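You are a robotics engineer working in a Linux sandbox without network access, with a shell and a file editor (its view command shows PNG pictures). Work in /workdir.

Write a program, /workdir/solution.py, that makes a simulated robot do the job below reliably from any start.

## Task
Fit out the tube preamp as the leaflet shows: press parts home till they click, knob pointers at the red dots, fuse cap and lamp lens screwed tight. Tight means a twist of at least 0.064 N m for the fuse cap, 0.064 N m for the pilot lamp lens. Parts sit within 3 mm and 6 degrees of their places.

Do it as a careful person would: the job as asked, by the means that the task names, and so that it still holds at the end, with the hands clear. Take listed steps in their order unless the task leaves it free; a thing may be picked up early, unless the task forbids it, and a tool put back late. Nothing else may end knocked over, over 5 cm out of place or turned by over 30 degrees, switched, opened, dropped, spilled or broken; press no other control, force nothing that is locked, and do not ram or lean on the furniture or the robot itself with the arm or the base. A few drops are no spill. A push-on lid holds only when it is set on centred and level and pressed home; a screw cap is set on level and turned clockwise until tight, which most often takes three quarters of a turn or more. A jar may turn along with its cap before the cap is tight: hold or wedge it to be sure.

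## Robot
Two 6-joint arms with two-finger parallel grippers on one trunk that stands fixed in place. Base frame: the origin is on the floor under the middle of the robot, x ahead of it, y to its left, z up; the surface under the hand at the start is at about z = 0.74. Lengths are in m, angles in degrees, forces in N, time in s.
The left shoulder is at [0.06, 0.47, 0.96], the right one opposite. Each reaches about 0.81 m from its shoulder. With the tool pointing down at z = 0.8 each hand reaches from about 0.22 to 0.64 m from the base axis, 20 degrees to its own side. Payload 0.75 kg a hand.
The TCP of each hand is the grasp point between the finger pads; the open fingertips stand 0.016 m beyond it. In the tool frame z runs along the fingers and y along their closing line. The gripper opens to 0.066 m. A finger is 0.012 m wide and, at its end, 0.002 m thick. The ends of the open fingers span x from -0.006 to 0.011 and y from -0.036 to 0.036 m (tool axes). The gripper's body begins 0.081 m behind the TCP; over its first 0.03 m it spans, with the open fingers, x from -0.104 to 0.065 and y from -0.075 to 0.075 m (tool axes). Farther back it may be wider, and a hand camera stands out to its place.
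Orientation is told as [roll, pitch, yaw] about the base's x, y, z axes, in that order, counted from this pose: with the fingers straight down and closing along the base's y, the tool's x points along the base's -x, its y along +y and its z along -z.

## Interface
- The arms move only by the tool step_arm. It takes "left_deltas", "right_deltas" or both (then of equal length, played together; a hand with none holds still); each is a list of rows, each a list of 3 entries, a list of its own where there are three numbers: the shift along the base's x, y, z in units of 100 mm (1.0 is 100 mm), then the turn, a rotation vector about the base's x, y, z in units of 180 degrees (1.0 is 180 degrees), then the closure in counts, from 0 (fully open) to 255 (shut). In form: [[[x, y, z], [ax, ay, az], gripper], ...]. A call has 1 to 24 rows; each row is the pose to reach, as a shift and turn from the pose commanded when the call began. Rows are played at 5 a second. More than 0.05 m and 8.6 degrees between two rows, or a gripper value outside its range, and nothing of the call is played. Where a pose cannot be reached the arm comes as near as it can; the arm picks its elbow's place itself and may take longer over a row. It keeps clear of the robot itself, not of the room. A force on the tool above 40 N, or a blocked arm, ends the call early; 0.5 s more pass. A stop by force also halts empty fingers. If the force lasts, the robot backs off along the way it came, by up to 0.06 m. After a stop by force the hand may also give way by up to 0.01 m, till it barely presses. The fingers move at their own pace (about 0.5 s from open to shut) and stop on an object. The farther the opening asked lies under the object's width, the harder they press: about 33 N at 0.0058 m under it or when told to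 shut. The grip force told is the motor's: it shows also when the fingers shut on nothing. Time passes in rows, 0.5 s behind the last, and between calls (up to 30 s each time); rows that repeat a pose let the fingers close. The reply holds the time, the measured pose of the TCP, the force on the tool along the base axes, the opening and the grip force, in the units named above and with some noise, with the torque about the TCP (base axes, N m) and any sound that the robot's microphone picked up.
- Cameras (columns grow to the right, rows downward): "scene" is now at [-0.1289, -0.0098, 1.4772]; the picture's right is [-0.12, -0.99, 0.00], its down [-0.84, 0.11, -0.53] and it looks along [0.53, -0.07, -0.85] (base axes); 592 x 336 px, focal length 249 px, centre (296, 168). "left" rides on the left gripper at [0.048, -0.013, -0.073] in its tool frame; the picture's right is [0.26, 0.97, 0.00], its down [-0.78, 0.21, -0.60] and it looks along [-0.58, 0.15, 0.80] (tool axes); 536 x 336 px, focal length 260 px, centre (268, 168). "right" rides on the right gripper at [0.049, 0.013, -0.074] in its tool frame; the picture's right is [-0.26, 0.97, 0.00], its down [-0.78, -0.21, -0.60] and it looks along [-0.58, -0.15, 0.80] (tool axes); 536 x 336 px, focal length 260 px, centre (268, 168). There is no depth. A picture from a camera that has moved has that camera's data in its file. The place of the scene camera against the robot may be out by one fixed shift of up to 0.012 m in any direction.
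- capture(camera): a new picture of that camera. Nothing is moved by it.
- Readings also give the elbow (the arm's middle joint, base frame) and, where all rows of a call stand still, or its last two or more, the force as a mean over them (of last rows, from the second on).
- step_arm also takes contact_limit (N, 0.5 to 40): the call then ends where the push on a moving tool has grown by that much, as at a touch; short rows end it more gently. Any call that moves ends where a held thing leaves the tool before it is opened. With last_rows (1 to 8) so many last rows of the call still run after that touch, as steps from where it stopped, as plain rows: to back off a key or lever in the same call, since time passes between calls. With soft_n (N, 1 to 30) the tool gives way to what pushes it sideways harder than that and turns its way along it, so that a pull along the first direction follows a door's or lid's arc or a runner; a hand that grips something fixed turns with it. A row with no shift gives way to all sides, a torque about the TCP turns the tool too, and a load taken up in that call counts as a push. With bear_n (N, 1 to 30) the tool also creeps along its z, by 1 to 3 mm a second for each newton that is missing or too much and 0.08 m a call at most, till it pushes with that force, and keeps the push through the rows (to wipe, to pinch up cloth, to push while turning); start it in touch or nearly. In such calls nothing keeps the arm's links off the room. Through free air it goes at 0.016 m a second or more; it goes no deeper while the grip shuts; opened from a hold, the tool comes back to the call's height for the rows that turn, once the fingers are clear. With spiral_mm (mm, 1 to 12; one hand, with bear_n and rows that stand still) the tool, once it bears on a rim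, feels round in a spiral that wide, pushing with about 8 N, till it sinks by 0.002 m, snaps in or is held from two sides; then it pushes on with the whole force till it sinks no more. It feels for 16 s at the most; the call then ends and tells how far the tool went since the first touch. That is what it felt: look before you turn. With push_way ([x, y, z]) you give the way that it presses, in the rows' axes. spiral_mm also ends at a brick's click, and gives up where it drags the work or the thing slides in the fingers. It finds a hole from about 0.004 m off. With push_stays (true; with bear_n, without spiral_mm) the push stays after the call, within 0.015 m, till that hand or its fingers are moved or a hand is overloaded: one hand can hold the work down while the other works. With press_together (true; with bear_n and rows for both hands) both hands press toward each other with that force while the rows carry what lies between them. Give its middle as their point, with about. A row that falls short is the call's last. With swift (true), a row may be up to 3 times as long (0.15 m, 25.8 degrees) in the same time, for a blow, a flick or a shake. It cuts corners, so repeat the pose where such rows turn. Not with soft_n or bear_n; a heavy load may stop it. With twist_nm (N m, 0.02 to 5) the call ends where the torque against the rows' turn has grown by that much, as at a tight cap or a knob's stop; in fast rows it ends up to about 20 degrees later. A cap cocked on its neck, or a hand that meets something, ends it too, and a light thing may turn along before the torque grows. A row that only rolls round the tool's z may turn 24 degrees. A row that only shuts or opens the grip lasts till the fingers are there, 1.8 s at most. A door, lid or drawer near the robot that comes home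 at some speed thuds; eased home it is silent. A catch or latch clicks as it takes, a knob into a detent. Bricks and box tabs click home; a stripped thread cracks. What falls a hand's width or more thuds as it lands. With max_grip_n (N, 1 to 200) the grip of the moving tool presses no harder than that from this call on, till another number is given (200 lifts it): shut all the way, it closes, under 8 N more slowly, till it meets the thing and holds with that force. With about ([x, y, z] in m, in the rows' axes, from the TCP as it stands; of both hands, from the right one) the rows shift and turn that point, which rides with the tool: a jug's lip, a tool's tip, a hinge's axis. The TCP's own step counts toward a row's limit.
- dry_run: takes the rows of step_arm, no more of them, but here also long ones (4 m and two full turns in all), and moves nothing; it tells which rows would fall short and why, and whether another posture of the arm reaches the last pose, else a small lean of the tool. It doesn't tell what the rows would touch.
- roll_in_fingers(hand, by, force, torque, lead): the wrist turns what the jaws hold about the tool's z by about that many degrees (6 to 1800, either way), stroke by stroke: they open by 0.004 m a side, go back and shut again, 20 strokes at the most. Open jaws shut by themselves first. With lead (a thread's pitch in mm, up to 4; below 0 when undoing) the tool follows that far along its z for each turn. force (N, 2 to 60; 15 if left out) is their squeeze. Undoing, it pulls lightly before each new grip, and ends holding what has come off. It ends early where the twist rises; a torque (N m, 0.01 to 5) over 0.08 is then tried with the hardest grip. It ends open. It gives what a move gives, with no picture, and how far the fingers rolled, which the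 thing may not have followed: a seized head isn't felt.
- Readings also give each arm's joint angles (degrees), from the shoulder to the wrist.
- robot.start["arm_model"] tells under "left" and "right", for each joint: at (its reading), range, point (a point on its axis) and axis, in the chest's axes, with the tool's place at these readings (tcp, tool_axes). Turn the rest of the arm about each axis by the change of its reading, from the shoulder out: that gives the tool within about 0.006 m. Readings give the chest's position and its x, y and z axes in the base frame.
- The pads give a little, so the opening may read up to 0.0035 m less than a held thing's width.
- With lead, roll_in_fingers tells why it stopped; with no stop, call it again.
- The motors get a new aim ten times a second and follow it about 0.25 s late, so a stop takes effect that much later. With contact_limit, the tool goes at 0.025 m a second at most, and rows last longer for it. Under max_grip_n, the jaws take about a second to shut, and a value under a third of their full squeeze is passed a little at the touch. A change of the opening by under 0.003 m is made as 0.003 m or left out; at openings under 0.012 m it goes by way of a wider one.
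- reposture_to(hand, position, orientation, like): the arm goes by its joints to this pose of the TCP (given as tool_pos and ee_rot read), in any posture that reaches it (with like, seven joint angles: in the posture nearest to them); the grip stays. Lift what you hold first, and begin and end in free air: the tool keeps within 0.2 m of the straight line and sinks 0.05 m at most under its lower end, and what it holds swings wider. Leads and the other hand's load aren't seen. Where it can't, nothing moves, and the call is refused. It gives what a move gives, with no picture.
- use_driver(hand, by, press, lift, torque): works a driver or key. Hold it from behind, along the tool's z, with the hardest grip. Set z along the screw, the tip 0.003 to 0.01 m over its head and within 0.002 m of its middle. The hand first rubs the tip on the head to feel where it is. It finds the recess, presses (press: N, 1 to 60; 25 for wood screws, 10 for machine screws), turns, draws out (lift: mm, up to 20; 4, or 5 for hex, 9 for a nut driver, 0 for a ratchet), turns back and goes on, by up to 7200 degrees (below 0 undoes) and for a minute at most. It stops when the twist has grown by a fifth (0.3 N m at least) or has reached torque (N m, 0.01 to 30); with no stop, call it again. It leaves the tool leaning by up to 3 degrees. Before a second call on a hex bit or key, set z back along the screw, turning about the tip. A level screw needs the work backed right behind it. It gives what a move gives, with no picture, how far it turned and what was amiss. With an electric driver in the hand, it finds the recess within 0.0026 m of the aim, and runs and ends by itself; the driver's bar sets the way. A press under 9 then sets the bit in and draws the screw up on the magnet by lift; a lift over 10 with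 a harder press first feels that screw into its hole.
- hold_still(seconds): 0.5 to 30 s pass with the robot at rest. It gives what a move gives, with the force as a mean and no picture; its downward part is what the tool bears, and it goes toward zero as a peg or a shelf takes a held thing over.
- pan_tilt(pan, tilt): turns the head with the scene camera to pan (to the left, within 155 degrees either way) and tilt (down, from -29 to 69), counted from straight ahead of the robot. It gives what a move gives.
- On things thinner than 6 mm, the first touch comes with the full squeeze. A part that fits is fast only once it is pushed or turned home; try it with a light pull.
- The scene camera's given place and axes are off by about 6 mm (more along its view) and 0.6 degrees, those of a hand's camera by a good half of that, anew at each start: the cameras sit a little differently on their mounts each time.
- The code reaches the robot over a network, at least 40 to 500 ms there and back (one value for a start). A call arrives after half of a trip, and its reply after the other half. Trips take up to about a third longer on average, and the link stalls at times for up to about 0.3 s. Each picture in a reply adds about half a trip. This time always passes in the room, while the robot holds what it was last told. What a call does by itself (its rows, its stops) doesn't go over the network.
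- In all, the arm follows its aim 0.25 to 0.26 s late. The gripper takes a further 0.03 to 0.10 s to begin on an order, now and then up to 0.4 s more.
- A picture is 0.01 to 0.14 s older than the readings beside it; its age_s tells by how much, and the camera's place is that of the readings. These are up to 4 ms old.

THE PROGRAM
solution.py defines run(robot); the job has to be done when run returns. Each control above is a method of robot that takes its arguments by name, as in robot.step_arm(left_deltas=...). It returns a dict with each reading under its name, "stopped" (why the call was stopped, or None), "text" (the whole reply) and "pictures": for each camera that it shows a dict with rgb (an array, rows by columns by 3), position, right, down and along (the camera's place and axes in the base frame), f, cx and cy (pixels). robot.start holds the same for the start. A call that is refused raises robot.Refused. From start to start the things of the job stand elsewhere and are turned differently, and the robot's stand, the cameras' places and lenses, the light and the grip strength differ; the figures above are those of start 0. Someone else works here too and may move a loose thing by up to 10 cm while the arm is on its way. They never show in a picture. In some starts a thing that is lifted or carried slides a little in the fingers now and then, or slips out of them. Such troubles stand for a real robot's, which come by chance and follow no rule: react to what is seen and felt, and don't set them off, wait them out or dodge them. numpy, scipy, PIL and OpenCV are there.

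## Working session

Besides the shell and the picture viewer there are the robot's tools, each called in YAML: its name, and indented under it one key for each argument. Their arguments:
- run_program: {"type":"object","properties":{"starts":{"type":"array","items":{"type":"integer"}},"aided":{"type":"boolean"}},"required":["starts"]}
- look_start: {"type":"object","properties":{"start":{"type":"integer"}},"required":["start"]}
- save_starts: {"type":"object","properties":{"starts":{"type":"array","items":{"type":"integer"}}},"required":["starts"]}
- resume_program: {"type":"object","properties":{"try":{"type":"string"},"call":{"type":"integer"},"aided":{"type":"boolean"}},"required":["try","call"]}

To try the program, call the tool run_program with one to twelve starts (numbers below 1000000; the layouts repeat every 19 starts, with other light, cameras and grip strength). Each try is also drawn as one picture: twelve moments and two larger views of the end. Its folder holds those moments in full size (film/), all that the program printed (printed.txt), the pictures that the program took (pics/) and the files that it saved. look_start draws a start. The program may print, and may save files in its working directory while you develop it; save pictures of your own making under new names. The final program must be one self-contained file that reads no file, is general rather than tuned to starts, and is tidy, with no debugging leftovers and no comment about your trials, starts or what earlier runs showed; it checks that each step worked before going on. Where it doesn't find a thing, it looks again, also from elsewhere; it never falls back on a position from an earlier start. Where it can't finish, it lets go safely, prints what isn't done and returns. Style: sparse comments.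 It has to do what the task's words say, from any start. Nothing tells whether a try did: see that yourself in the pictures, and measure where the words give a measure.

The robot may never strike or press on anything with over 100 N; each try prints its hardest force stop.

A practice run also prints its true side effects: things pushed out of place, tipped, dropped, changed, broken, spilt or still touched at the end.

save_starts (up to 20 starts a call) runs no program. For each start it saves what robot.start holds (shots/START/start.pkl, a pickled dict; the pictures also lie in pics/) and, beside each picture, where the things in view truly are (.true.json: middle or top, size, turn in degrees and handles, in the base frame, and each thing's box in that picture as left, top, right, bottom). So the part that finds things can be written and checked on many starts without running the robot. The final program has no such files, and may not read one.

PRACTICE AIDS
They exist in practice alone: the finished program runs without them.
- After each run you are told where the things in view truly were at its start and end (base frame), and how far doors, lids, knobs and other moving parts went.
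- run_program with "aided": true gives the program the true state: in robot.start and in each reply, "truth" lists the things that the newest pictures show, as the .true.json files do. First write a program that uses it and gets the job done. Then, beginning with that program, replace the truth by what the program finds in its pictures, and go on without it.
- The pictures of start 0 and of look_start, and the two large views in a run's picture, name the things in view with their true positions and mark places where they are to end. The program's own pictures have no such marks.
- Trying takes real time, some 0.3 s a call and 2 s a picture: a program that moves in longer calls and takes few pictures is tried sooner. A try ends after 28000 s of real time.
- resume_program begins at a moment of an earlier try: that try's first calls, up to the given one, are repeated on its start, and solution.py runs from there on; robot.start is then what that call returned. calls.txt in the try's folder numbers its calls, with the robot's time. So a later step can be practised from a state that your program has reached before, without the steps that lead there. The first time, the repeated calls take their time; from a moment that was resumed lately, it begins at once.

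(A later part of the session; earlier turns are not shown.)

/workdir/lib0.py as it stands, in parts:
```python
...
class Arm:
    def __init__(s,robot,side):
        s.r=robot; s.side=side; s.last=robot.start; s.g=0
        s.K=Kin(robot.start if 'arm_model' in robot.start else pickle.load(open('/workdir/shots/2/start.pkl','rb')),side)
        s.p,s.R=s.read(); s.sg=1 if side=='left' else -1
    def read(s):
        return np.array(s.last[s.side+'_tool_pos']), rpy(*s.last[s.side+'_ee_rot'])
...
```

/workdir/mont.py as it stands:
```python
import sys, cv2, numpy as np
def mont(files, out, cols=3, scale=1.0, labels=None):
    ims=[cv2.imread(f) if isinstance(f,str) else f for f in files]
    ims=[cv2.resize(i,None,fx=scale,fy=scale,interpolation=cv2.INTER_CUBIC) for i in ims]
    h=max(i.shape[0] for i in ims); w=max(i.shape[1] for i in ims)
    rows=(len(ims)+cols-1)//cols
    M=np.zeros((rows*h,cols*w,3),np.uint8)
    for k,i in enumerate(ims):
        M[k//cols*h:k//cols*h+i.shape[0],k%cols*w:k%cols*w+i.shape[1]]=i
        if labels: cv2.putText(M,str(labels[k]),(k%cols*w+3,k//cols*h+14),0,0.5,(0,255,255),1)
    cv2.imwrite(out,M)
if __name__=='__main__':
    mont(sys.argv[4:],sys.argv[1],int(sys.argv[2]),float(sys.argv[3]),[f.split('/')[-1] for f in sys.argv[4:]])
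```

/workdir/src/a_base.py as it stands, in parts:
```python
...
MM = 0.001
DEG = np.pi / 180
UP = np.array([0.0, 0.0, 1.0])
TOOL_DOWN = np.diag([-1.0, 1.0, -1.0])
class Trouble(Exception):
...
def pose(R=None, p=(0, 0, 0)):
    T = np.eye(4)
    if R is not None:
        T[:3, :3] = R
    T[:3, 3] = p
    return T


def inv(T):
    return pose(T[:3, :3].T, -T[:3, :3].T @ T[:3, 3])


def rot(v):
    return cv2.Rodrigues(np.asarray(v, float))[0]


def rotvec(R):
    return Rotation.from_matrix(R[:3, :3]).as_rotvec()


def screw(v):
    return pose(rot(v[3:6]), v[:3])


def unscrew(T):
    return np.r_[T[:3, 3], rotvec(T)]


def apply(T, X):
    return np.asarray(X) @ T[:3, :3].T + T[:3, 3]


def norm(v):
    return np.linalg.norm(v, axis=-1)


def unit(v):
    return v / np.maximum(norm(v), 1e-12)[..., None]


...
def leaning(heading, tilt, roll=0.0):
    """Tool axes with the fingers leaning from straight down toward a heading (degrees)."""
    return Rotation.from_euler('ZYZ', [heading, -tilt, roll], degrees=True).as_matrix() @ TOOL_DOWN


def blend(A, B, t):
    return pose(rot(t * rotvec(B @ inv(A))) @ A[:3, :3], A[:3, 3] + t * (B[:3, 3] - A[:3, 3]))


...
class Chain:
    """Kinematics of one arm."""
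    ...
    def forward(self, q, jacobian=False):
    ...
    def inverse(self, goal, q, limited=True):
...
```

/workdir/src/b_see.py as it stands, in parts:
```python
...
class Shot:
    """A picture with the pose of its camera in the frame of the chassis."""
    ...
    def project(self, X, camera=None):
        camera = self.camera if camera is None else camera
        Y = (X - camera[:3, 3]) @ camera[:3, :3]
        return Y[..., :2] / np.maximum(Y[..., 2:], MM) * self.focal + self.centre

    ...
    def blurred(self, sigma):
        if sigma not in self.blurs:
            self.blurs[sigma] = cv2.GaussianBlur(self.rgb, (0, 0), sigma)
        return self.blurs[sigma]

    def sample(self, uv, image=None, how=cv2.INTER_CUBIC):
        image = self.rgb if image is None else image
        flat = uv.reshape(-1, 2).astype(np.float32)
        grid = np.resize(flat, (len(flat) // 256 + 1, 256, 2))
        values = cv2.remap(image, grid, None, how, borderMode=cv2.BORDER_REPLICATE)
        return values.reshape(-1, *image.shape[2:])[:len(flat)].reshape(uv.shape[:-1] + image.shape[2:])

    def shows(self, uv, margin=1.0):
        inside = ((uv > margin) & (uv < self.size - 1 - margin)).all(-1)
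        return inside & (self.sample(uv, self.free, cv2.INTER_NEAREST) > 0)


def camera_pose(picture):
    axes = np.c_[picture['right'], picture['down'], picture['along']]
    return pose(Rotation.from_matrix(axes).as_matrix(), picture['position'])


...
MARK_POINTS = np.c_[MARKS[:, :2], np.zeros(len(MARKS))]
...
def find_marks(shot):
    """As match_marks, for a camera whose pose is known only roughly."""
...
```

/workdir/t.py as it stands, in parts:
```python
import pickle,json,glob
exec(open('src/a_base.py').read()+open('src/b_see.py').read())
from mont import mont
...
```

View /workdir/v/a.png

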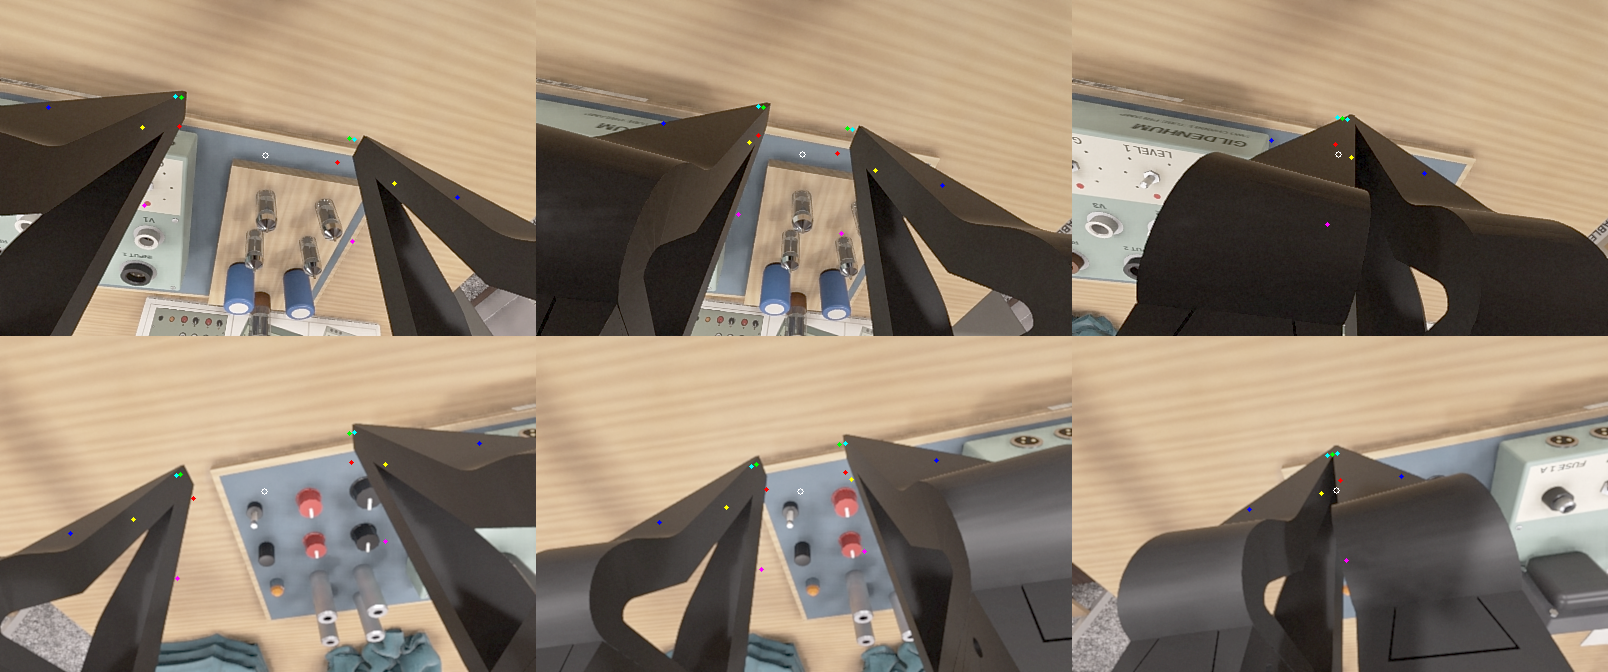

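```bash
cd /workdir; cat > src/d_arm.py <<'E'


# ---------------------------------------------------------------- arms

OPEN = 0.066
PLAY = np.radians([0.08, 0.72, 0.3, 0.15, 0.22, 0.15])     # half the friction band of each joint
STIFFNESS = np.array([135.0, 230.0, 230.0, 30.0, 80.0, 16.0])
FINGER = MM * np.array([(8, 0, 16), (-6, 0, 16), (8, 4, 16), (21, 0, -20), (21, 28, -20),
                        (-12, 0, -20), (-12, 28, -20), (28, 0, -45), (28, 45, -45), (-22, 0, -50)])


class Arm:
    """One arm. Poses are in the chassis frame, and the joints' friction is led by the command."""

    def __init__(self, robot, side, chassis):
        self.robot, self.side, self.chassis = robot, side, chassis
        self.sign = 1 if side == 'left' else -1
        self.chain = Chain(robot.start, side)
        self.offsets, self.drag = np.zeros(6), np.zeros(6)
        self.trim = np.radians([0, -1.1, -0.5, 0, -0.1, 0])
        self.opening, self.fixes, self.heard = OPEN, [], ''
        self.note(robot.start)
        self.aim = self.q
        self.given_mount = inv(self.chain.forward(self.q)) @ camera_pose(robot.start['pictures'][side])
        self.mount = self.given_mount

    def note(self, reply):
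        def reading(name):
            return np.array(reply[f'{self.side}_{name}'])

        axes = Rotation.from_euler('xyz', reading('ee_rot'), degrees=True).as_matrix() @ TOOL_DOWN
        joints = np.radians(reading('joint angles'))[Chain.JOINTS]
        finer = self.chain.inverse(pose(axes, reading('tool_pos')), joints, limited=False)
        self.q = joints if finer is None else finer
        self.width, self.force = float(reading('width')), reading('contact_force')
        self.torque, self.stopped = reading('torque'), reply.get('stopped')
        self.heard += ' '.join(line for line in reply['text'].split('\n') if line.split(':')[0] not in reply)

    def at(self, q):
        return inv(self.chassis) @ self.chain.forward(q + self.offsets)

    @property
    def tool(self):
        return self.at(self.q)

    def heading(self, point):
        """Direction from the shoulder to a point, in degrees."""
        way = point[:2] - apply(inv(self.chassis), self.chain.points[0])[:2]
        return np.arctan2(way[1], way[0]) / DEG

    def solve(self, goal, near=None):
        if near is None:
            heading = self.heading(goal[:3, 3])
            twist = rotvec(leaning(heading, 0).T @ goal[:3, :3])[2] / DEG
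            near = np.radians([-self.sign * heading, 20, 80, 0, 60, -twist])
        q = self.chain.inverse(self.chassis @ goal, near + self.offsets)
        return None if q is None else q - self.offsets

    def reaches(self, goal, spare=8):
        q = self.solve(goal)
        return q is not None and q[2] > self.chain.limits[2, 0] + spare * DEG

    def send(self, aims, **options):
        grip = round(255 * (1 - self.opening / OPEN))
        for first in range(0, len(aims), 24):
            origin, batch = self.chain.forward(self.aim), aims[first:first + 24]
            rows = [[((T - origin)[:3, 3] * 10).tolist(), (rotvec(T @ inv(origin)) / np.pi).tolist(), grip]
                    for T in map(self.chain.forward, batch)]
            self.note(self.robot.step_arm(**{self.side + '_deltas': rows}, **options))
            self.aim = self.q if self.stopped else batch[-1]
            if self.stopped:
                return False
        return True

    def bridge(self, aims):
        """The aims, with as many between them as the limits on a row ask for."""
        rows = [self.aim]
        for aim in aims:
            A, B = self.chain.forward(rows[-1]), self.chain.forward(aim)
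            parts = max(norm((B - A)[:3, 3]) / 0.045, norm(rotvec(B @ inv(A))) / (7.8 * DEG))
            rows += list(np.linspace(rows[-1], aim, int(parts) + 2)[1:])
        return rows[1:]

    def follow(self, path, free=True, **options):
        aims, q = [], self.q
        for target in path:
            self.drag = np.clip(self.drag + 2 * (target - q) / PLAY, -1, 1)
            aims.append(target + self.trim + PLAY * self.drag)
            q = target
        done = self.send(self.bridge(aims), **options)
        if done and free:
            self.trim = self.aim - self.q - PLAY * self.drag
        return done

    def line(self, goal, stride=15 * MM, free=True, **options):
        """Straight move that slows down at its end."""
        start, q, path = self.tool, self.q, []
        length = max(norm((goal - start)[:3, 3]), 0.12 * norm(rotvec(goal @ inv(start))))
        steps = list(np.linspace(0, 1, int(length / stride) + 2)[1:-1])
        if min(length, stride) > 5 * MM:
            steps.append(1 - 0.25 / (len(steps) + 1))
        for t in steps + [1.0]:
            q = self.solve(blend(start, goal, t), q)
            if q is None:
                raise Trouble(f'out of reach for the {self.side} arm')
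            path.append(q)
        return self.follow(path, free, **options)

    def swing(self, *goals):
        """Quick move through free air, by the joints."""
        q, path = self.q, []
        for goal in goals:
            target = self.solve(goal)
            if target is None:
                raise Trouble(f'out of reach for the {self.side} arm')
            A, B = self.at(q), self.at(target)
            rows = max(norm((B - A)[:3, 3]) / 0.035, np.abs(target - q).max() / (7 * DEG))
            path += list(np.linspace(q, target, int(rows) + 2)[1:])
            q = target
        before = path[-2] if len(path) > 1 else self.q
        return self.follow(path[:-1] + [q + (before - q) * t for t in (0.4, 0.1, 0.0)])

    def settle(self, goal, tolerance=0.6 * MM, tries=4):
        for _ in range(tries):
            error = (goal - self.tool)[:3, 3]
            if norm(error * [1, 1, 0.5]) < tolerance:
                break
            self.line(goal)

    def reset(self, goal):
        """Joint move of the robot's own, which also makes the commanded pose known."""
        target = self.solve(goal)
        self.drag = np.sign(target - self.q)
        self.aim = target + self.trim + PLAY * self.drag
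        T = self.chain.forward(self.aim)
        angles = Rotation.from_matrix(T[:3, :3] @ TOOL_DOWN).as_euler('xyz', degrees=True)
        self.note(self.robot.reposture_to(hand=self.side, position=T[:3, 3].tolist(), orientation=angles.tolist(),
                                          like=np.degrees(np.insert(self.aim, 2, 0)).tolist()))

    def jaws(self, opening, rows=2, **options):
        self.opening = opening
        self.send([self.aim] * rows, **options)

    def lean(self, force, point):
        """Change of the joint aims that makes the tool push with this force at this point."""
        T, J = self.chain.forward(self.q + self.offsets, True)
        force = self.chassis[:3, :3] @ force
        return J.T @ np.r_[force, np.cross(apply(self.chassis, point) - T[:3, 3], force)] / STIFFNESS

    def look(self):
        shot = Shot(self.robot.capture(camera=self.side)['pictures'][self.side], self.tool @ self.mount)
        for side in (-1, 1):
            corners = (FINGER + [0, self.width / 2, 0]) * [1, side, 1]
            outline = cv2.convexHull(np.int32(shot.project(corners, self.mount)))
            cv2.fillConvexPoly(shot.free, outline, 0.0)
        return shot

    def keep_fix(self, camera, information):
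        """Stores where the marks show the camera to be at the present joint readings."""
        scatter = np.linalg.inv(information) + np.diag(np.repeat([0.3 * MM, 0.1 * DEG], 3) ** 2)
        self.fixes.append((self.q, camera, np.linalg.cholesky(np.linalg.inv(scatter)).T))


def calibrate(arms, rough):
    """Fits the joint offsets, the camera mounts and the chassis pose to all camera fixes."""
    prior = np.r_[[0.015, 0.015, 0.004, 0.05], ([0.06] * 6 + [0.004] * 3 + [0.008] * 3) * len(arms)]

    def adopt(v):
        chassis = pose(rot(UP * v[3]) @ rough[:3, :3], rough[:3, 3] + v[:3])
        for arm, own in zip(arms, v[4:].reshape(-1, 12)):
            arm.chassis, arm.offsets, arm.mount = chassis, own[:6], arm.given_mount @ screw(own[6:])

    def misfit(v):
        adopt(v)
        return np.concatenate([v / prior] + [weight @ unscrew(inv(camera) @ arm.at(q) @ arm.mount)
                                             for arm in arms for q, camera, weight in arm.fixes])

    fit = least_squares(misfit, np.zeros(len(prior)), x_scale=prior, max_nfev=15)
    adopt(fit.x.copy())
    return np.sqrt(np.mean(fit.fun ** 2))
E
cat > design.py <<'E'
import pickle,sys
exec(''.join(open('src/'+f).read() for f in ('a_base.py','b_see.py','d_arm.py')))
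np.set_printoptions(precision=2,suppress=True,linewidth=200)
class R: start=pickle.load(open('shots/2/start.pkl','rb'))
rng=np.random.default_rng(0)
kit=pose(None,(.529,.05,.802))
class Rb:
    start=R.start
    def capture(s,camera): return R.start
for side in ('left','right'):
    a=Arm(Rb(),side,kit); sg=a.sign
    def jac(q,cam):
        def f(v):
            ch=pose(rot(UP*v[3]),kit[:3,3]+v[:3])
            T=inv(ch)@a.chain.forward(q+v[4:10])
            return T@a.mount@screw(v[10:]) if cam else T
        T0=f(np.zeros(16)); return np.array([unscrew(inv(T0)@f(np.eye(16)[i]*1e-5))/1e-5 for i in range(16)]).T
    C=[]
    while len(C)<500:
        p=np.round([rng.uniform(-.16,.08),rng.uniform(-.16,.2),rng.uniform(.07,.16)],2); dh=rng.choice([-30,-15,0,15,30]); t=rng.choice([0,10,20,30,40]); ro=rng.choice([-135,-90,-45,0,0,0,45,90,135])
        G=pose(leaning(a.heading(p)+dh,t,ro),p)
        if not a.reaches(G,20): continue
        low=apply(G,np.array([[x,y,-.081] for x in(-.104,.065) for y in (-.075,.075)]+[[0,.036,.016],[0,-.036,.016]]))
        if (low[:,2]-.062*((low[:,0]>-.02)&(low[:,1]<-.03))).min()<.045: continue
        q=a.solve(G)
        if abs(q[5])>2.8 or q[4]<.4: continue
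        a.q=q; sh=a.look(); uv=sh.project(MARK_POINTS); ok=sh.shows(uv,15)
        el=unit(sh.camera[:3,3]-MARK_POINTS)[:,2]; ok&=el>.5
        if ok[:4].sum()<3 or ok.sum()<16: continue
        Jp=np.array([(sh.project(MARK_POINTS[ok],sh.camera@screw(np.eye(6)[i]*1e-5))-uv[ok]).ravel()/1e-5 for i in range(6)]).T/.25
        S=np.linalg.inv(Jp.T@Jp)+np.diag(np.repeat([.3*MM,.1*DEG],3)**2); J=jac(q,True)
        C.append(((p,dh,t,ro),J.T@np.linalg.inv(S)@J,q))
    W=[((-.04,.3,0),15),((.09,.3,0),25),((.15,.27,.02),38),((.06,.05,.04),35),((0,.13,.04),20),((-.06,.13,.02),10),((-.17,-.05,-.03),10)] if sg>0 else [((.15,-.215,0),35),((-.05,-.335,-.03),10),((0,-.02,.04),30),((-.06,-.13,.03),0),((-.06,.02,.02),25),((-.17,-.05,-.03),10)]
    JW=[jac(a.solve(pose(leaning(a.heading(np.array(p)),t),p)),False) for p,t in W]
    P0=np.diag(1/np.r_[.015,.015,.004,.05,[.06]*6,[.004]*3,[.008]*3]**2)
    def cost(I,v=False):
        S=np.linalg.inv(I); e=np.array([np.sqrt(np.diag(J@S@J.T)) for J in JW])*np.repeat([1000,57.3],3)
        if v: print(e)
        return (e[:,:3]**2).sum()
    for N in (4,6):
        sel=list(rng.choice(len(C),N))
        for it in range(3):
            for k in range(N):
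                I=P0+sum(C[j][1] for i,j in enumerate(sel) if i!=k)
                sel[k]=int(np.argmin([cost(I+c[1]) for c in C]))
        print(side,N); cost(P0+sum(C[j][1] for j in sel),N==6); print(cost(P0+sum(C[j][1] for j in sel))/len(W))
        if N==6:
            for j in sorted(sel,key=lambda j:C[j][2][5]): print(C[j][0],np.degrees(C[j][2]).round())
E
python3 design.py
```

```text
left 4
0.8088341553286892
left 6
[[0.37 0.26 0.59 0.04 0.07 0.45]
 [0.39 0.32 0.55 0.04 0.07 0.45]
 [0.4  0.37 0.54 0.05 0.07 0.45]
 [0.3  0.24 0.51 0.05 0.07 0.45]
 [0.2  0.18 0.53 0.05 0.07 0.45]
 [0.21 0.17 0.53 0.05 0.07 0.45]
 [0.35 0.26 0.54 0.05 0.07 0.45]]
0.47333689526588907
(array([-0.05,  0.07,  0.1 ]), np.int64(-30), np.int64(40), np.int64(-90)) [  31.   25.   95.   44.   35. -160.]
(array([-0.15,  0.19,  0.09]), np.int64(-15), np.int64(0), np.int64(-90)) [  36.   14.  105.   -0.   61. -105.]
(array([-0.04,  0.15,  0.09]), np.int64(30), np.int64(40), np.int64(-135)) [ 41.  20. 106. -51.  31. -56.]
(array([-0.08,  0.19,  0.08]), np.int64(15), np.int64(0), np.int64(-45)) [ 31.  25.  90.  -0.  65. -30.]
(array([-0.12,  0.01,  0.12]), np.int64(15), np.int64(40), np.int64(0)) [ 54.  19. 100. -30.  25.  43.]
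(array([0.01, 0.  , 0.09]), np.int64(0), np.int64(20), np.int64(135)) [ 41.  51.  44.   0.  65. 135.]
right 4
0.9107263178270739
right 6
[[0.5  0.34 0.55 0.06 0.07 0.46]
 [0.51 0.34 0.57 0.04 0.07 0.46]
 [0.39 0.22 0.52 0.06 0.07 0.45]
 [0.34 0.24 0.47 0.07 0.07 0.45]
 [0.42 0.23 0.51 0.06 0.07 0.45]
 [0.33 0.25 0.52 0.05 0.07 0.45]]
0.5272218938170575
(array([ 0.01, -0.11,  0.16]), np.int64(30), np.int64(40), np.int64(45)) [ 34.  37.  63.  30.  51. -95.]
(array([-0.07, -0.12,  0.08]), np.int64(30), np.int64(0), np.int64(45)) [ 45.  49.  46.  -0.  85. -75.]
(array([-0.1 , -0.06,  0.13]), np.int64(-30), np.int64(40), np.int64(90)) [ 59.  30.  80. -36.  42. -31.]
(array([-0.14, -0.09,  0.09]), np.int64(-15), np.int64(0), np.int64(0)) [53. 42. 57.  0. 80. 15.]
(array([-0.13, -0.13,  0.11]), np.int64(30), np.int64(40), np.int64(-90)) [ 40.  19. 102.  46.  34.  17.]
(array([-0.08,  0.03,  0.07]), np.int64(-30), np.int64(40), np.int64(0)) [ 61.  53.  51. -31.  47.  52.]
```

```bash
cd /workdir; sed -i 's/0, 60, -twist\])/0, 60, self.sign * twist])/' src/d_arm.py
cat > src/c_fit.py <<'E'


# ---------------------------------------------------------------- outlines of round things

class Shape:
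    """The visible lines of a solid of revolution, in mm above its foot.

    Walls are (z0, r0, z1, r1); rims are (z, r, halves) with 'n' for the near half, 'f' for the far one.
    """
    SAMPLES = 4

    def __init__(self, walls, rims):
        self.walls, self.rims = walls, rims

    def lines(self, eye):
        """Points and tangents, in short runs, for each place of the camera in the solid's frame."""
        reach, bearing, height = norm(eye[:, :2])[:, None], np.arctan2(eye[:, 1:2], eye[:, :1]), eye[:, 2:]
        points, tangents = [], []

        def add(angle, r, z, *way):
            c, s = np.cos(angle), np.sin(angle)
            along, out, up = way
            points.append(np.stack(np.broadcast_arrays(r * c, r * s, z), -1))
            tangents.append(np.stack(np.broadcast_arrays(out * c - along * s, out * s + along * c, up + 0 * z), -1))

        def spread(runs):
            return (np.arange(runs * self.SAMPLES) + 0.5) / (runs * self.SAMPLES)

        for z0, r0, z1, r1 in np.reshape(self.walls, (-1, 4)) * MM:
            slope, t = (r1 - r0) / (z1 - z0), spread(max(1, round(np.hypot(z1 - z0, r1 - r0) / (7 * MM))))
            half = np.arccos(np.clip((r0 + slope * (height - z0)) / reach, -1, 1))
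            for side in (-1, 1):
                add(bearing + side * half, r0 + t * (r1 - r0), z0 + t * (z1 - z0), 0, slope, 1)
        for z, r, halves in self.rims:
            half, t = np.arccos(np.clip(r * MM / reach, 0, 0.5)), 2 * spread(4) - 1
            for letter, angles in (('n', 0.9 * half * t), ('f', np.pi + (np.pi - half) * t)):
                if letter in halves:
                    add(bearing + angles, r * MM, z * MM, 1, 0, 0)
        shape = (len(eye), -1, self.SAMPLES, 3)
        return np.concatenate(points, 1).reshape(shape), np.concatenate(tangents, 1).reshape(shape)

    def drawn(self, shot, poses):
        """Own points, pixels and unit normals of the lines for each of the poses."""
        R, p = poses[:, :3, :3], poses[:, :3, 3]
        own, tangents = self.lines(np.einsum('hji,hj->hi', R, shot.camera[:3, 3] - p))
        turned = R.transpose(0, 2, 1)[:, None]
        X = own @ turned + p[:, None, None]
        uv = shot.project(X)
        way = unit(shot.project(X + 0.1 * MM * tangents @ turned) - uv)
        return own, uv, way[..., ::-1] * [1, -1]


def outline_scores(shot, shape, poses, blur):
    """How well the picture's edges run along the lines (summed over runs), and how many runs are in view."""
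    image, scores, counts = shot.blurred(blur), [], []
    for first in range(0, len(poses), 500):
        _, uv, normal = shape.drawn(shot, poses[first:first + 500])

        def change(way):
            ahead, behind = (shot.sample(uv + s * blur * way, image, cv2.INTER_LINEAR) for s in (1, -1))
            return norm((ahead - behind).mean(2))

        across, along = change(normal), change(normal[..., ::-1] * [1, -1])
        seen = shot.shows(uv).all(2)
        scores.append((seen * (across - along) / (across + along + 12)).sum(1))
        counts.append(seen.sum(1))
    return np.concatenate(scores), np.concatenate(counts)


def nearest_edges(shot, uv, normal, reach):
    """For each run, the offset along its normal to the clearest edge nearby, and that edge's contrast."""
    steps = np.arange(-reach - 1, reach + 1.01, 0.25)
    profile = shot.sample(uv[:, :, None] + steps[:, None] * normal[:, :, None], shot.blurred(0.5)).mean(1)
    slope, steps = norm(profile[:, 4:] - profile[:, :-4]), steps[2:-2]
    peak = (slope[:, 1:-1] >= slope[:, :-2]) & (slope[:, 1:-1] > slope[:, 2:])
    merit = peak * slope[:, 1:-1] / (slope[:, 1:-1] + 30) * np.exp(-(steps[1:-1] / reach) ** 2)
    best = merit.argmax(1) + 1
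    a, b, c = (slope[np.arange(len(best)), best + k] for k in (-1, 0, 1))
    shift = np.clip(0.5 * (a - c) / np.minimum(a - 2 * b + c, -1e-6), -1, 1)
    return steps[best] + 0.25 * shift, b * (merit.max(1) > 0) * shot.shows(uv).all(1)
E
cat > dev0.py <<'E'
import pickle,sys,json,glob,os
_f=sorted(glob.glob('/workdir/src/[a-y]_*.py'))
exec(compile(''.join(open(f).read() for f in _f),'all','exec'))
from mont import mont
np.set_printoptions(precision=2,suppress=True,linewidth=200)
def crop(sh,X,half,size=300,gamma=1,flip=True):
    """upright crop around point X; returns image and mapping"""
    c=sh.project(np.array(X,float)); u=sh.project(np.array(X)+UP*.002)-c
    d=norm(np.array(X)-sh.camera[:3,3]); k=size/2/(half*sh.focal/d)
    a=np.arctan2(u[0],-u[1]) if flip and norm(u)>.3 else 0
    A=k*np.array([[np.cos(a),np.sin(a)],[-np.sin(a),np.cos(a)]]); M=np.c_[A,size/2-A@c]
    im=cv2.warpAffine((255*(sh.rgb/255)**gamma)[...,::-1],M,(size,size),flags=cv2.INTER_CUBIC).clip(0,255).astype(np.uint8)
    return np.ascontiguousarray(im),lambda uv: uv@A.T+M[:,2]
def dots(im,uv,col=(0,0,255),r=1):
    for p in uv.reshape(-1,2):
        if np.abs(p).max()<5000: cv2.circle(im,(int(p[0]*16),int(p[1]*16)),int(r*16),col,-1,cv2.LINE_AA,4)
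def fit_rim(shots,x,y,z,r,halves='nf',reach=(3,2,1.5,1.2),minel=.35,fix=()):
    v=np.array([x,y,z,r],float)
    for R in reach:
        O=[]
        for sh in shots:
            if unit(sh.camera[:3,3]-v[:3]*MM)[2]<minel: continue
            own,uv,n=[a[0] for a in Shape([],[(0,v[3],halves)]).drawn(sh,pose(None,v[:3]*MM)[None])]
            s,g=nearest_edges(sh,uv,n,R); ok=g>10
            if ok.sum()>=3: O.append((sh,own[ok]/v[3],(uv+s[:,None,None]*n)[ok],n[ok]))
        v0=v.copy()
        f=lambda v: np.concatenate([((sh.project(o*v[3]+v[:3]*MM)-uv)*n).sum(-1).mean(1) for sh,o,uv,n in O]+[(v-v0)*[100*(i in fix) for i in range(4)]])
        s=least_squares(f,v,loss='cauchy',f_scale=.25); v=s.x
    return v,len(O),np.median(np.abs(s.fun)).round(2)
E
cat > t.py <<'E'
from dev0 import *
T=pickle.load(open('T.pkl','rb')); print(type(T),len(T)); print([ (k,[type(x) for x in T[k]]) for k in T][:3] if isinstance(T,dict) else [type(x) for x in T[0]])
T=pickle.load(open('cal.pkl','rb')); print({k:len(v) for k,v in T.items()},[type(x) for x in T[5][0]])
E
python3 t.py; cat c1.py
```

```text
<class 'tuple'> 2
[<class 'int'>, <class 'int'>, <class 'int'>, <class 'int'>, <class 'int'>, <class 'int'>, <class 'int'>, <class 'int'>, <class 'int'>, <class 'int'>, <class 'int'>, <class 'int'>, <class 'int'>]
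{2: 19, 5: 22, 6: 23} [<class 'str'>, <class 'dict'>, <class 'numpy.ndarray'>, <class 'numpy.ndarray'>, <class 'numpy.int64'>, <class 'numpy.ndarray'>, <class 'numpy.ndarray'>]
from vis0 import *
out={}
for st in (2,5,6):
    log,fr,fing=pickle.load(open(f'runs/005_start{st}/log.pkl','rb'))
    W=hom(np.eye(3),[.526,.05,.8]); out[st]=[]
    for side,r,c,p,R in log:
        sh=Shot(c['pictures'][side]); n,T=search(sh,inv(W)@sh.T)
        if n>=8: out[st].append((side,r,sh.T,T,n,p,R))
        print(n,end=' ')
    print()
pickle.dump(out,open('cal.pkl','wb'))
```

```bash
cd /workdir; cat > m5.py <<'E'
from dev0 import *
S=[]
for st in (2,5,6):
    log,fr,fing=pickle.load(open(f'runs/005_start{st}/log.pkl','rb'))
    W=pose(None,[.526,.05,.8])
    for side,r,c,p,R in log:
        p=c['pictures'][side]; sh=Shot(p,inv(W)@camera_pose(p))
        T=pose(Rotation.from_euler('xyz',r[side+'_ee_rot'],degrees=True).as_matrix()@TOOL_DOWN,r[side+'_tool_pos']); m=inv(T)@camera_pose(p)
        for s in (-1,1): cv2.fillConvexPoly(sh.free,cv2.convexHull(np.int32(sh.project((FINGER+[0,.033,0])*[1,s,1],m))),0.)
        n,T,I=find_marks(sh)
        if n>=12: sh.camera=T; sh.blurs={}; S.append(sh)
print(len(S)); pickle.dump([(s.rgb.astype(np.uint8),s.focal,s.centre,s.camera,s.free>0) for s in S],open('S5.pkl','wb'))
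E
python3 m5.py; cat >> dev0.py <<'E'
def mk(rgb,f,c,cam,free,*a):
    s=Shot(dict(rgb=rgb,f=f,cx=c[0]+.5,cy=c[1]+.5),cam); s.free=np.float32(free); return s
E
cat > t.py <<'E'
from dev0 import *
S=[mk(*x) for x in pickle.load(open('S5.pkl','rb'))]
ims=[]
for X in [(62.5,50,4),(2,78,4),(-62,78,8),(-58,-83,8),(-58,-131.5,10)]:
    X=np.array(X)*MM
    V=[s for s in S if s.shows(s.project(X+np.array([[0,0,0],[.015,0,0],[-.015,0,0],[0,.015,0],[0,-.015,0],[0,0,.015]]))).all()]
    V.sort(key=lambda s:norm(s.camera[:3,3]-X)); V=V[:12]; V.sort(key=lambda s:unit(s.camera[:3,3]-X)[2])
    for s in (V[0],V[len(V)//2],V[-1]): ims.append(crop(s,X,.024,300)[0])
mont([ims[i*3+j] for j in range(3) for i in range(5)],'v/a.png',5)
E
python3 t.py
```

```text
63
```

View /workdir/v/a.png

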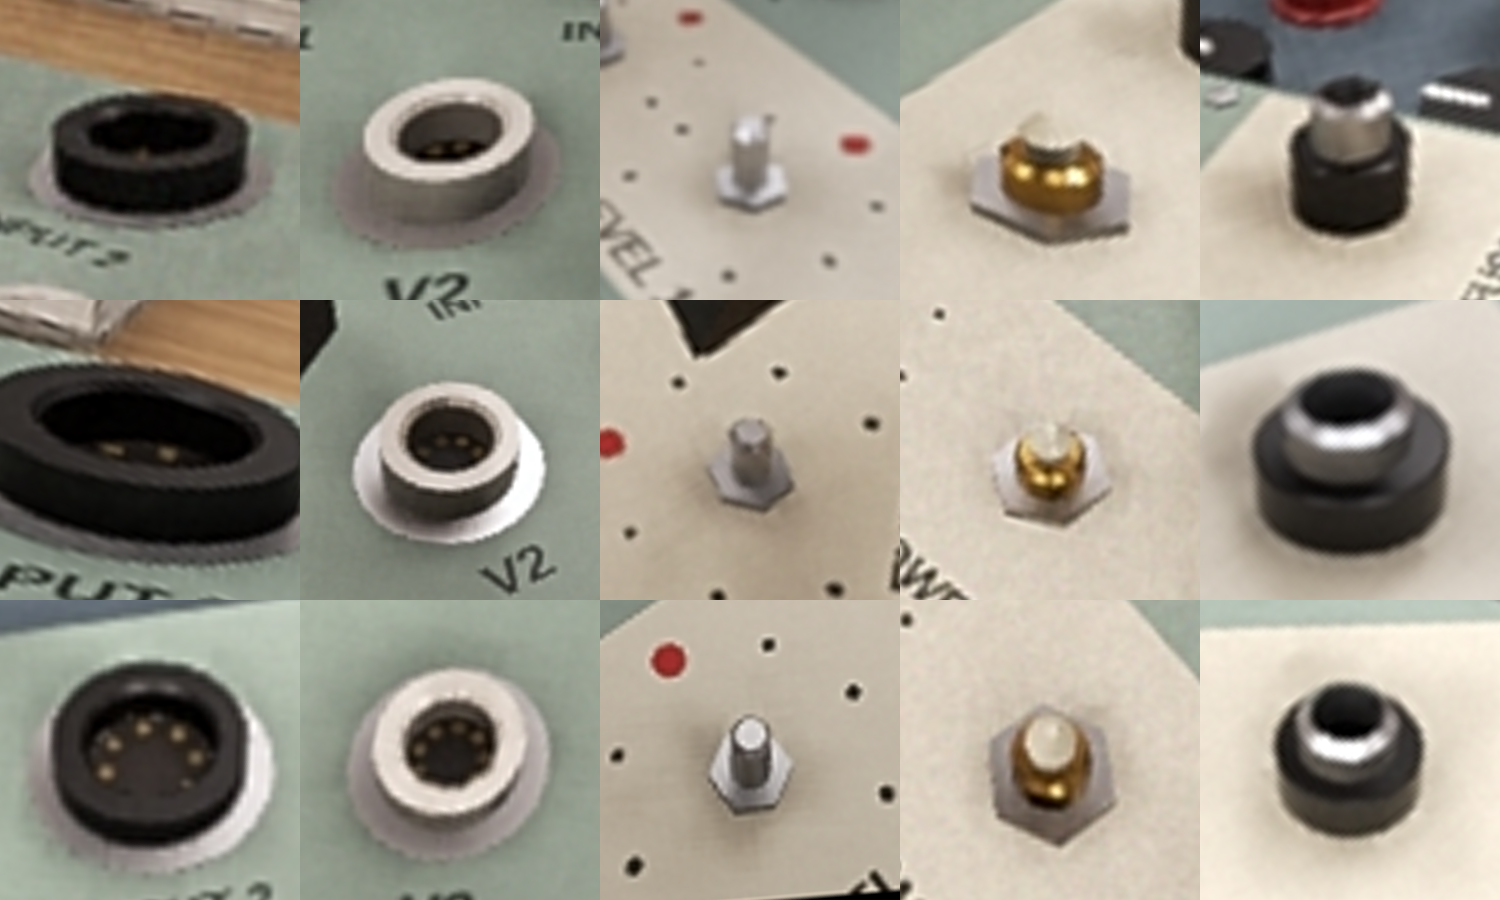

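```bash
cd /workdir; cat > t.py <<'E'
from dev0 import *
S=[mk(*x) for x in pickle.load(open('S5.pkl','rb'))]
for y in (115,50,-22):
    print('oct',y,'flange',*fit_rim(S,62.5,y,.5,19.5,'n'),'top',*fit_rim(S,62.5,y,8,16,'f'),'bore',*fit_rim(S,62.5,y,7,10.5,'nf',minel=.7))
for y in (128,78,28,-22):
    print('nov',y,'flange',*fit_rim(S,2,y,.5,14.5,'n'),'top',*fit_rim(S,2,y,8,11,'nf'),'bore',*fit_rim(S,2,y,7.5,7,'nf',minel=.6))
print('fuse base',*fit_rim(S,-58,-131,0,10,'n'),'sh',*fit_rim(S,-58,-131,14,10,'f',reach=(5,3,2,1.5)),'hole',*fit_rim(S,-58,-131,22,4,'n',reach=(4,3,2,1.5)))
for y in SHAFTS: print('shaft',*fit_rim(S,-62,y,12,2.6,'nf',minel=.7))
print('lamp',*fit_rim(S,-58,-83,5,5.5,'nf',minel=.7))
E
python3 t.py
```

```text
oct 115 flange [ 62.05 114.98  -0.1   19.34] 36 0.15 top [ 62.24 114.93   7.37  15.38] 38 0.16 bore [ 61.02 115.19   9.13  10.51] 3 0.11
oct 50 flange [62.39 49.78 -0.4  19.39] 49 0.2 top [62.21 49.92  7.64 15.26] 47 0.1 bore [ 3289.65  -503.33 -4564.14   281.25] 7 0.34
oct -22 flange [ 62.07 -22.18  -0.21  19.26] 34 0.25 top [ 62.19 -22.13   7.76  15.36] 26 0.1 bore [ 61.39 -21.97   7.39   9.95] 2 0.08
nov 128 flange [  2.05 127.91   0.05  14.43] 41 0.15 top [  2.16 128.     7.81  10.63] 46 0.11 bore [  2.05 127.99   6.97   6.61] 15 0.07
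nov 78 flange [ 2.04 77.93  0.39 14.66] 57 0.12 top [ 2.11 77.96  7.86 10.64] 58 0.09 bore [ 2.01 77.97  6.99  6.57] 28 0.12
nov 28 flange [ 2.09 28.01  0.31 14.62] 55 0.09 top [ 2.1  27.96  7.9  10.62] 61 0.07 bore [ 2.01 27.98  7.03  6.54] 32 0.12
nov -22 flange [  2.08 -22.24  -0.05  14.47] 54 0.18 top [  2.12 -22.06   7.92  10.63] 58 0.06 bore [  2.04 -22.07   7.07   6.52] 41 0.13
fuse base [ -58.08 -131.19    0.71    9.27] 9 0.1 sh [ -58.12 -131.11   16.17    7.59] 8 0.22 hole [ -57.75 -131.2    20.24    4.31] 8 0.14
shaft [-61.9  127.97  11.67   3.01] 9 0.12
shaft [-61.97  77.97  11.92   3.04] 18 0.19
shaft [-61.97  20.06  11.81   3.03] 27 0.19
shaft [-62.05 -29.97  11.93   3.  ] 45 0.18
lamp [-58.05 -83.1    7.01   5.82] 20 0.19
```

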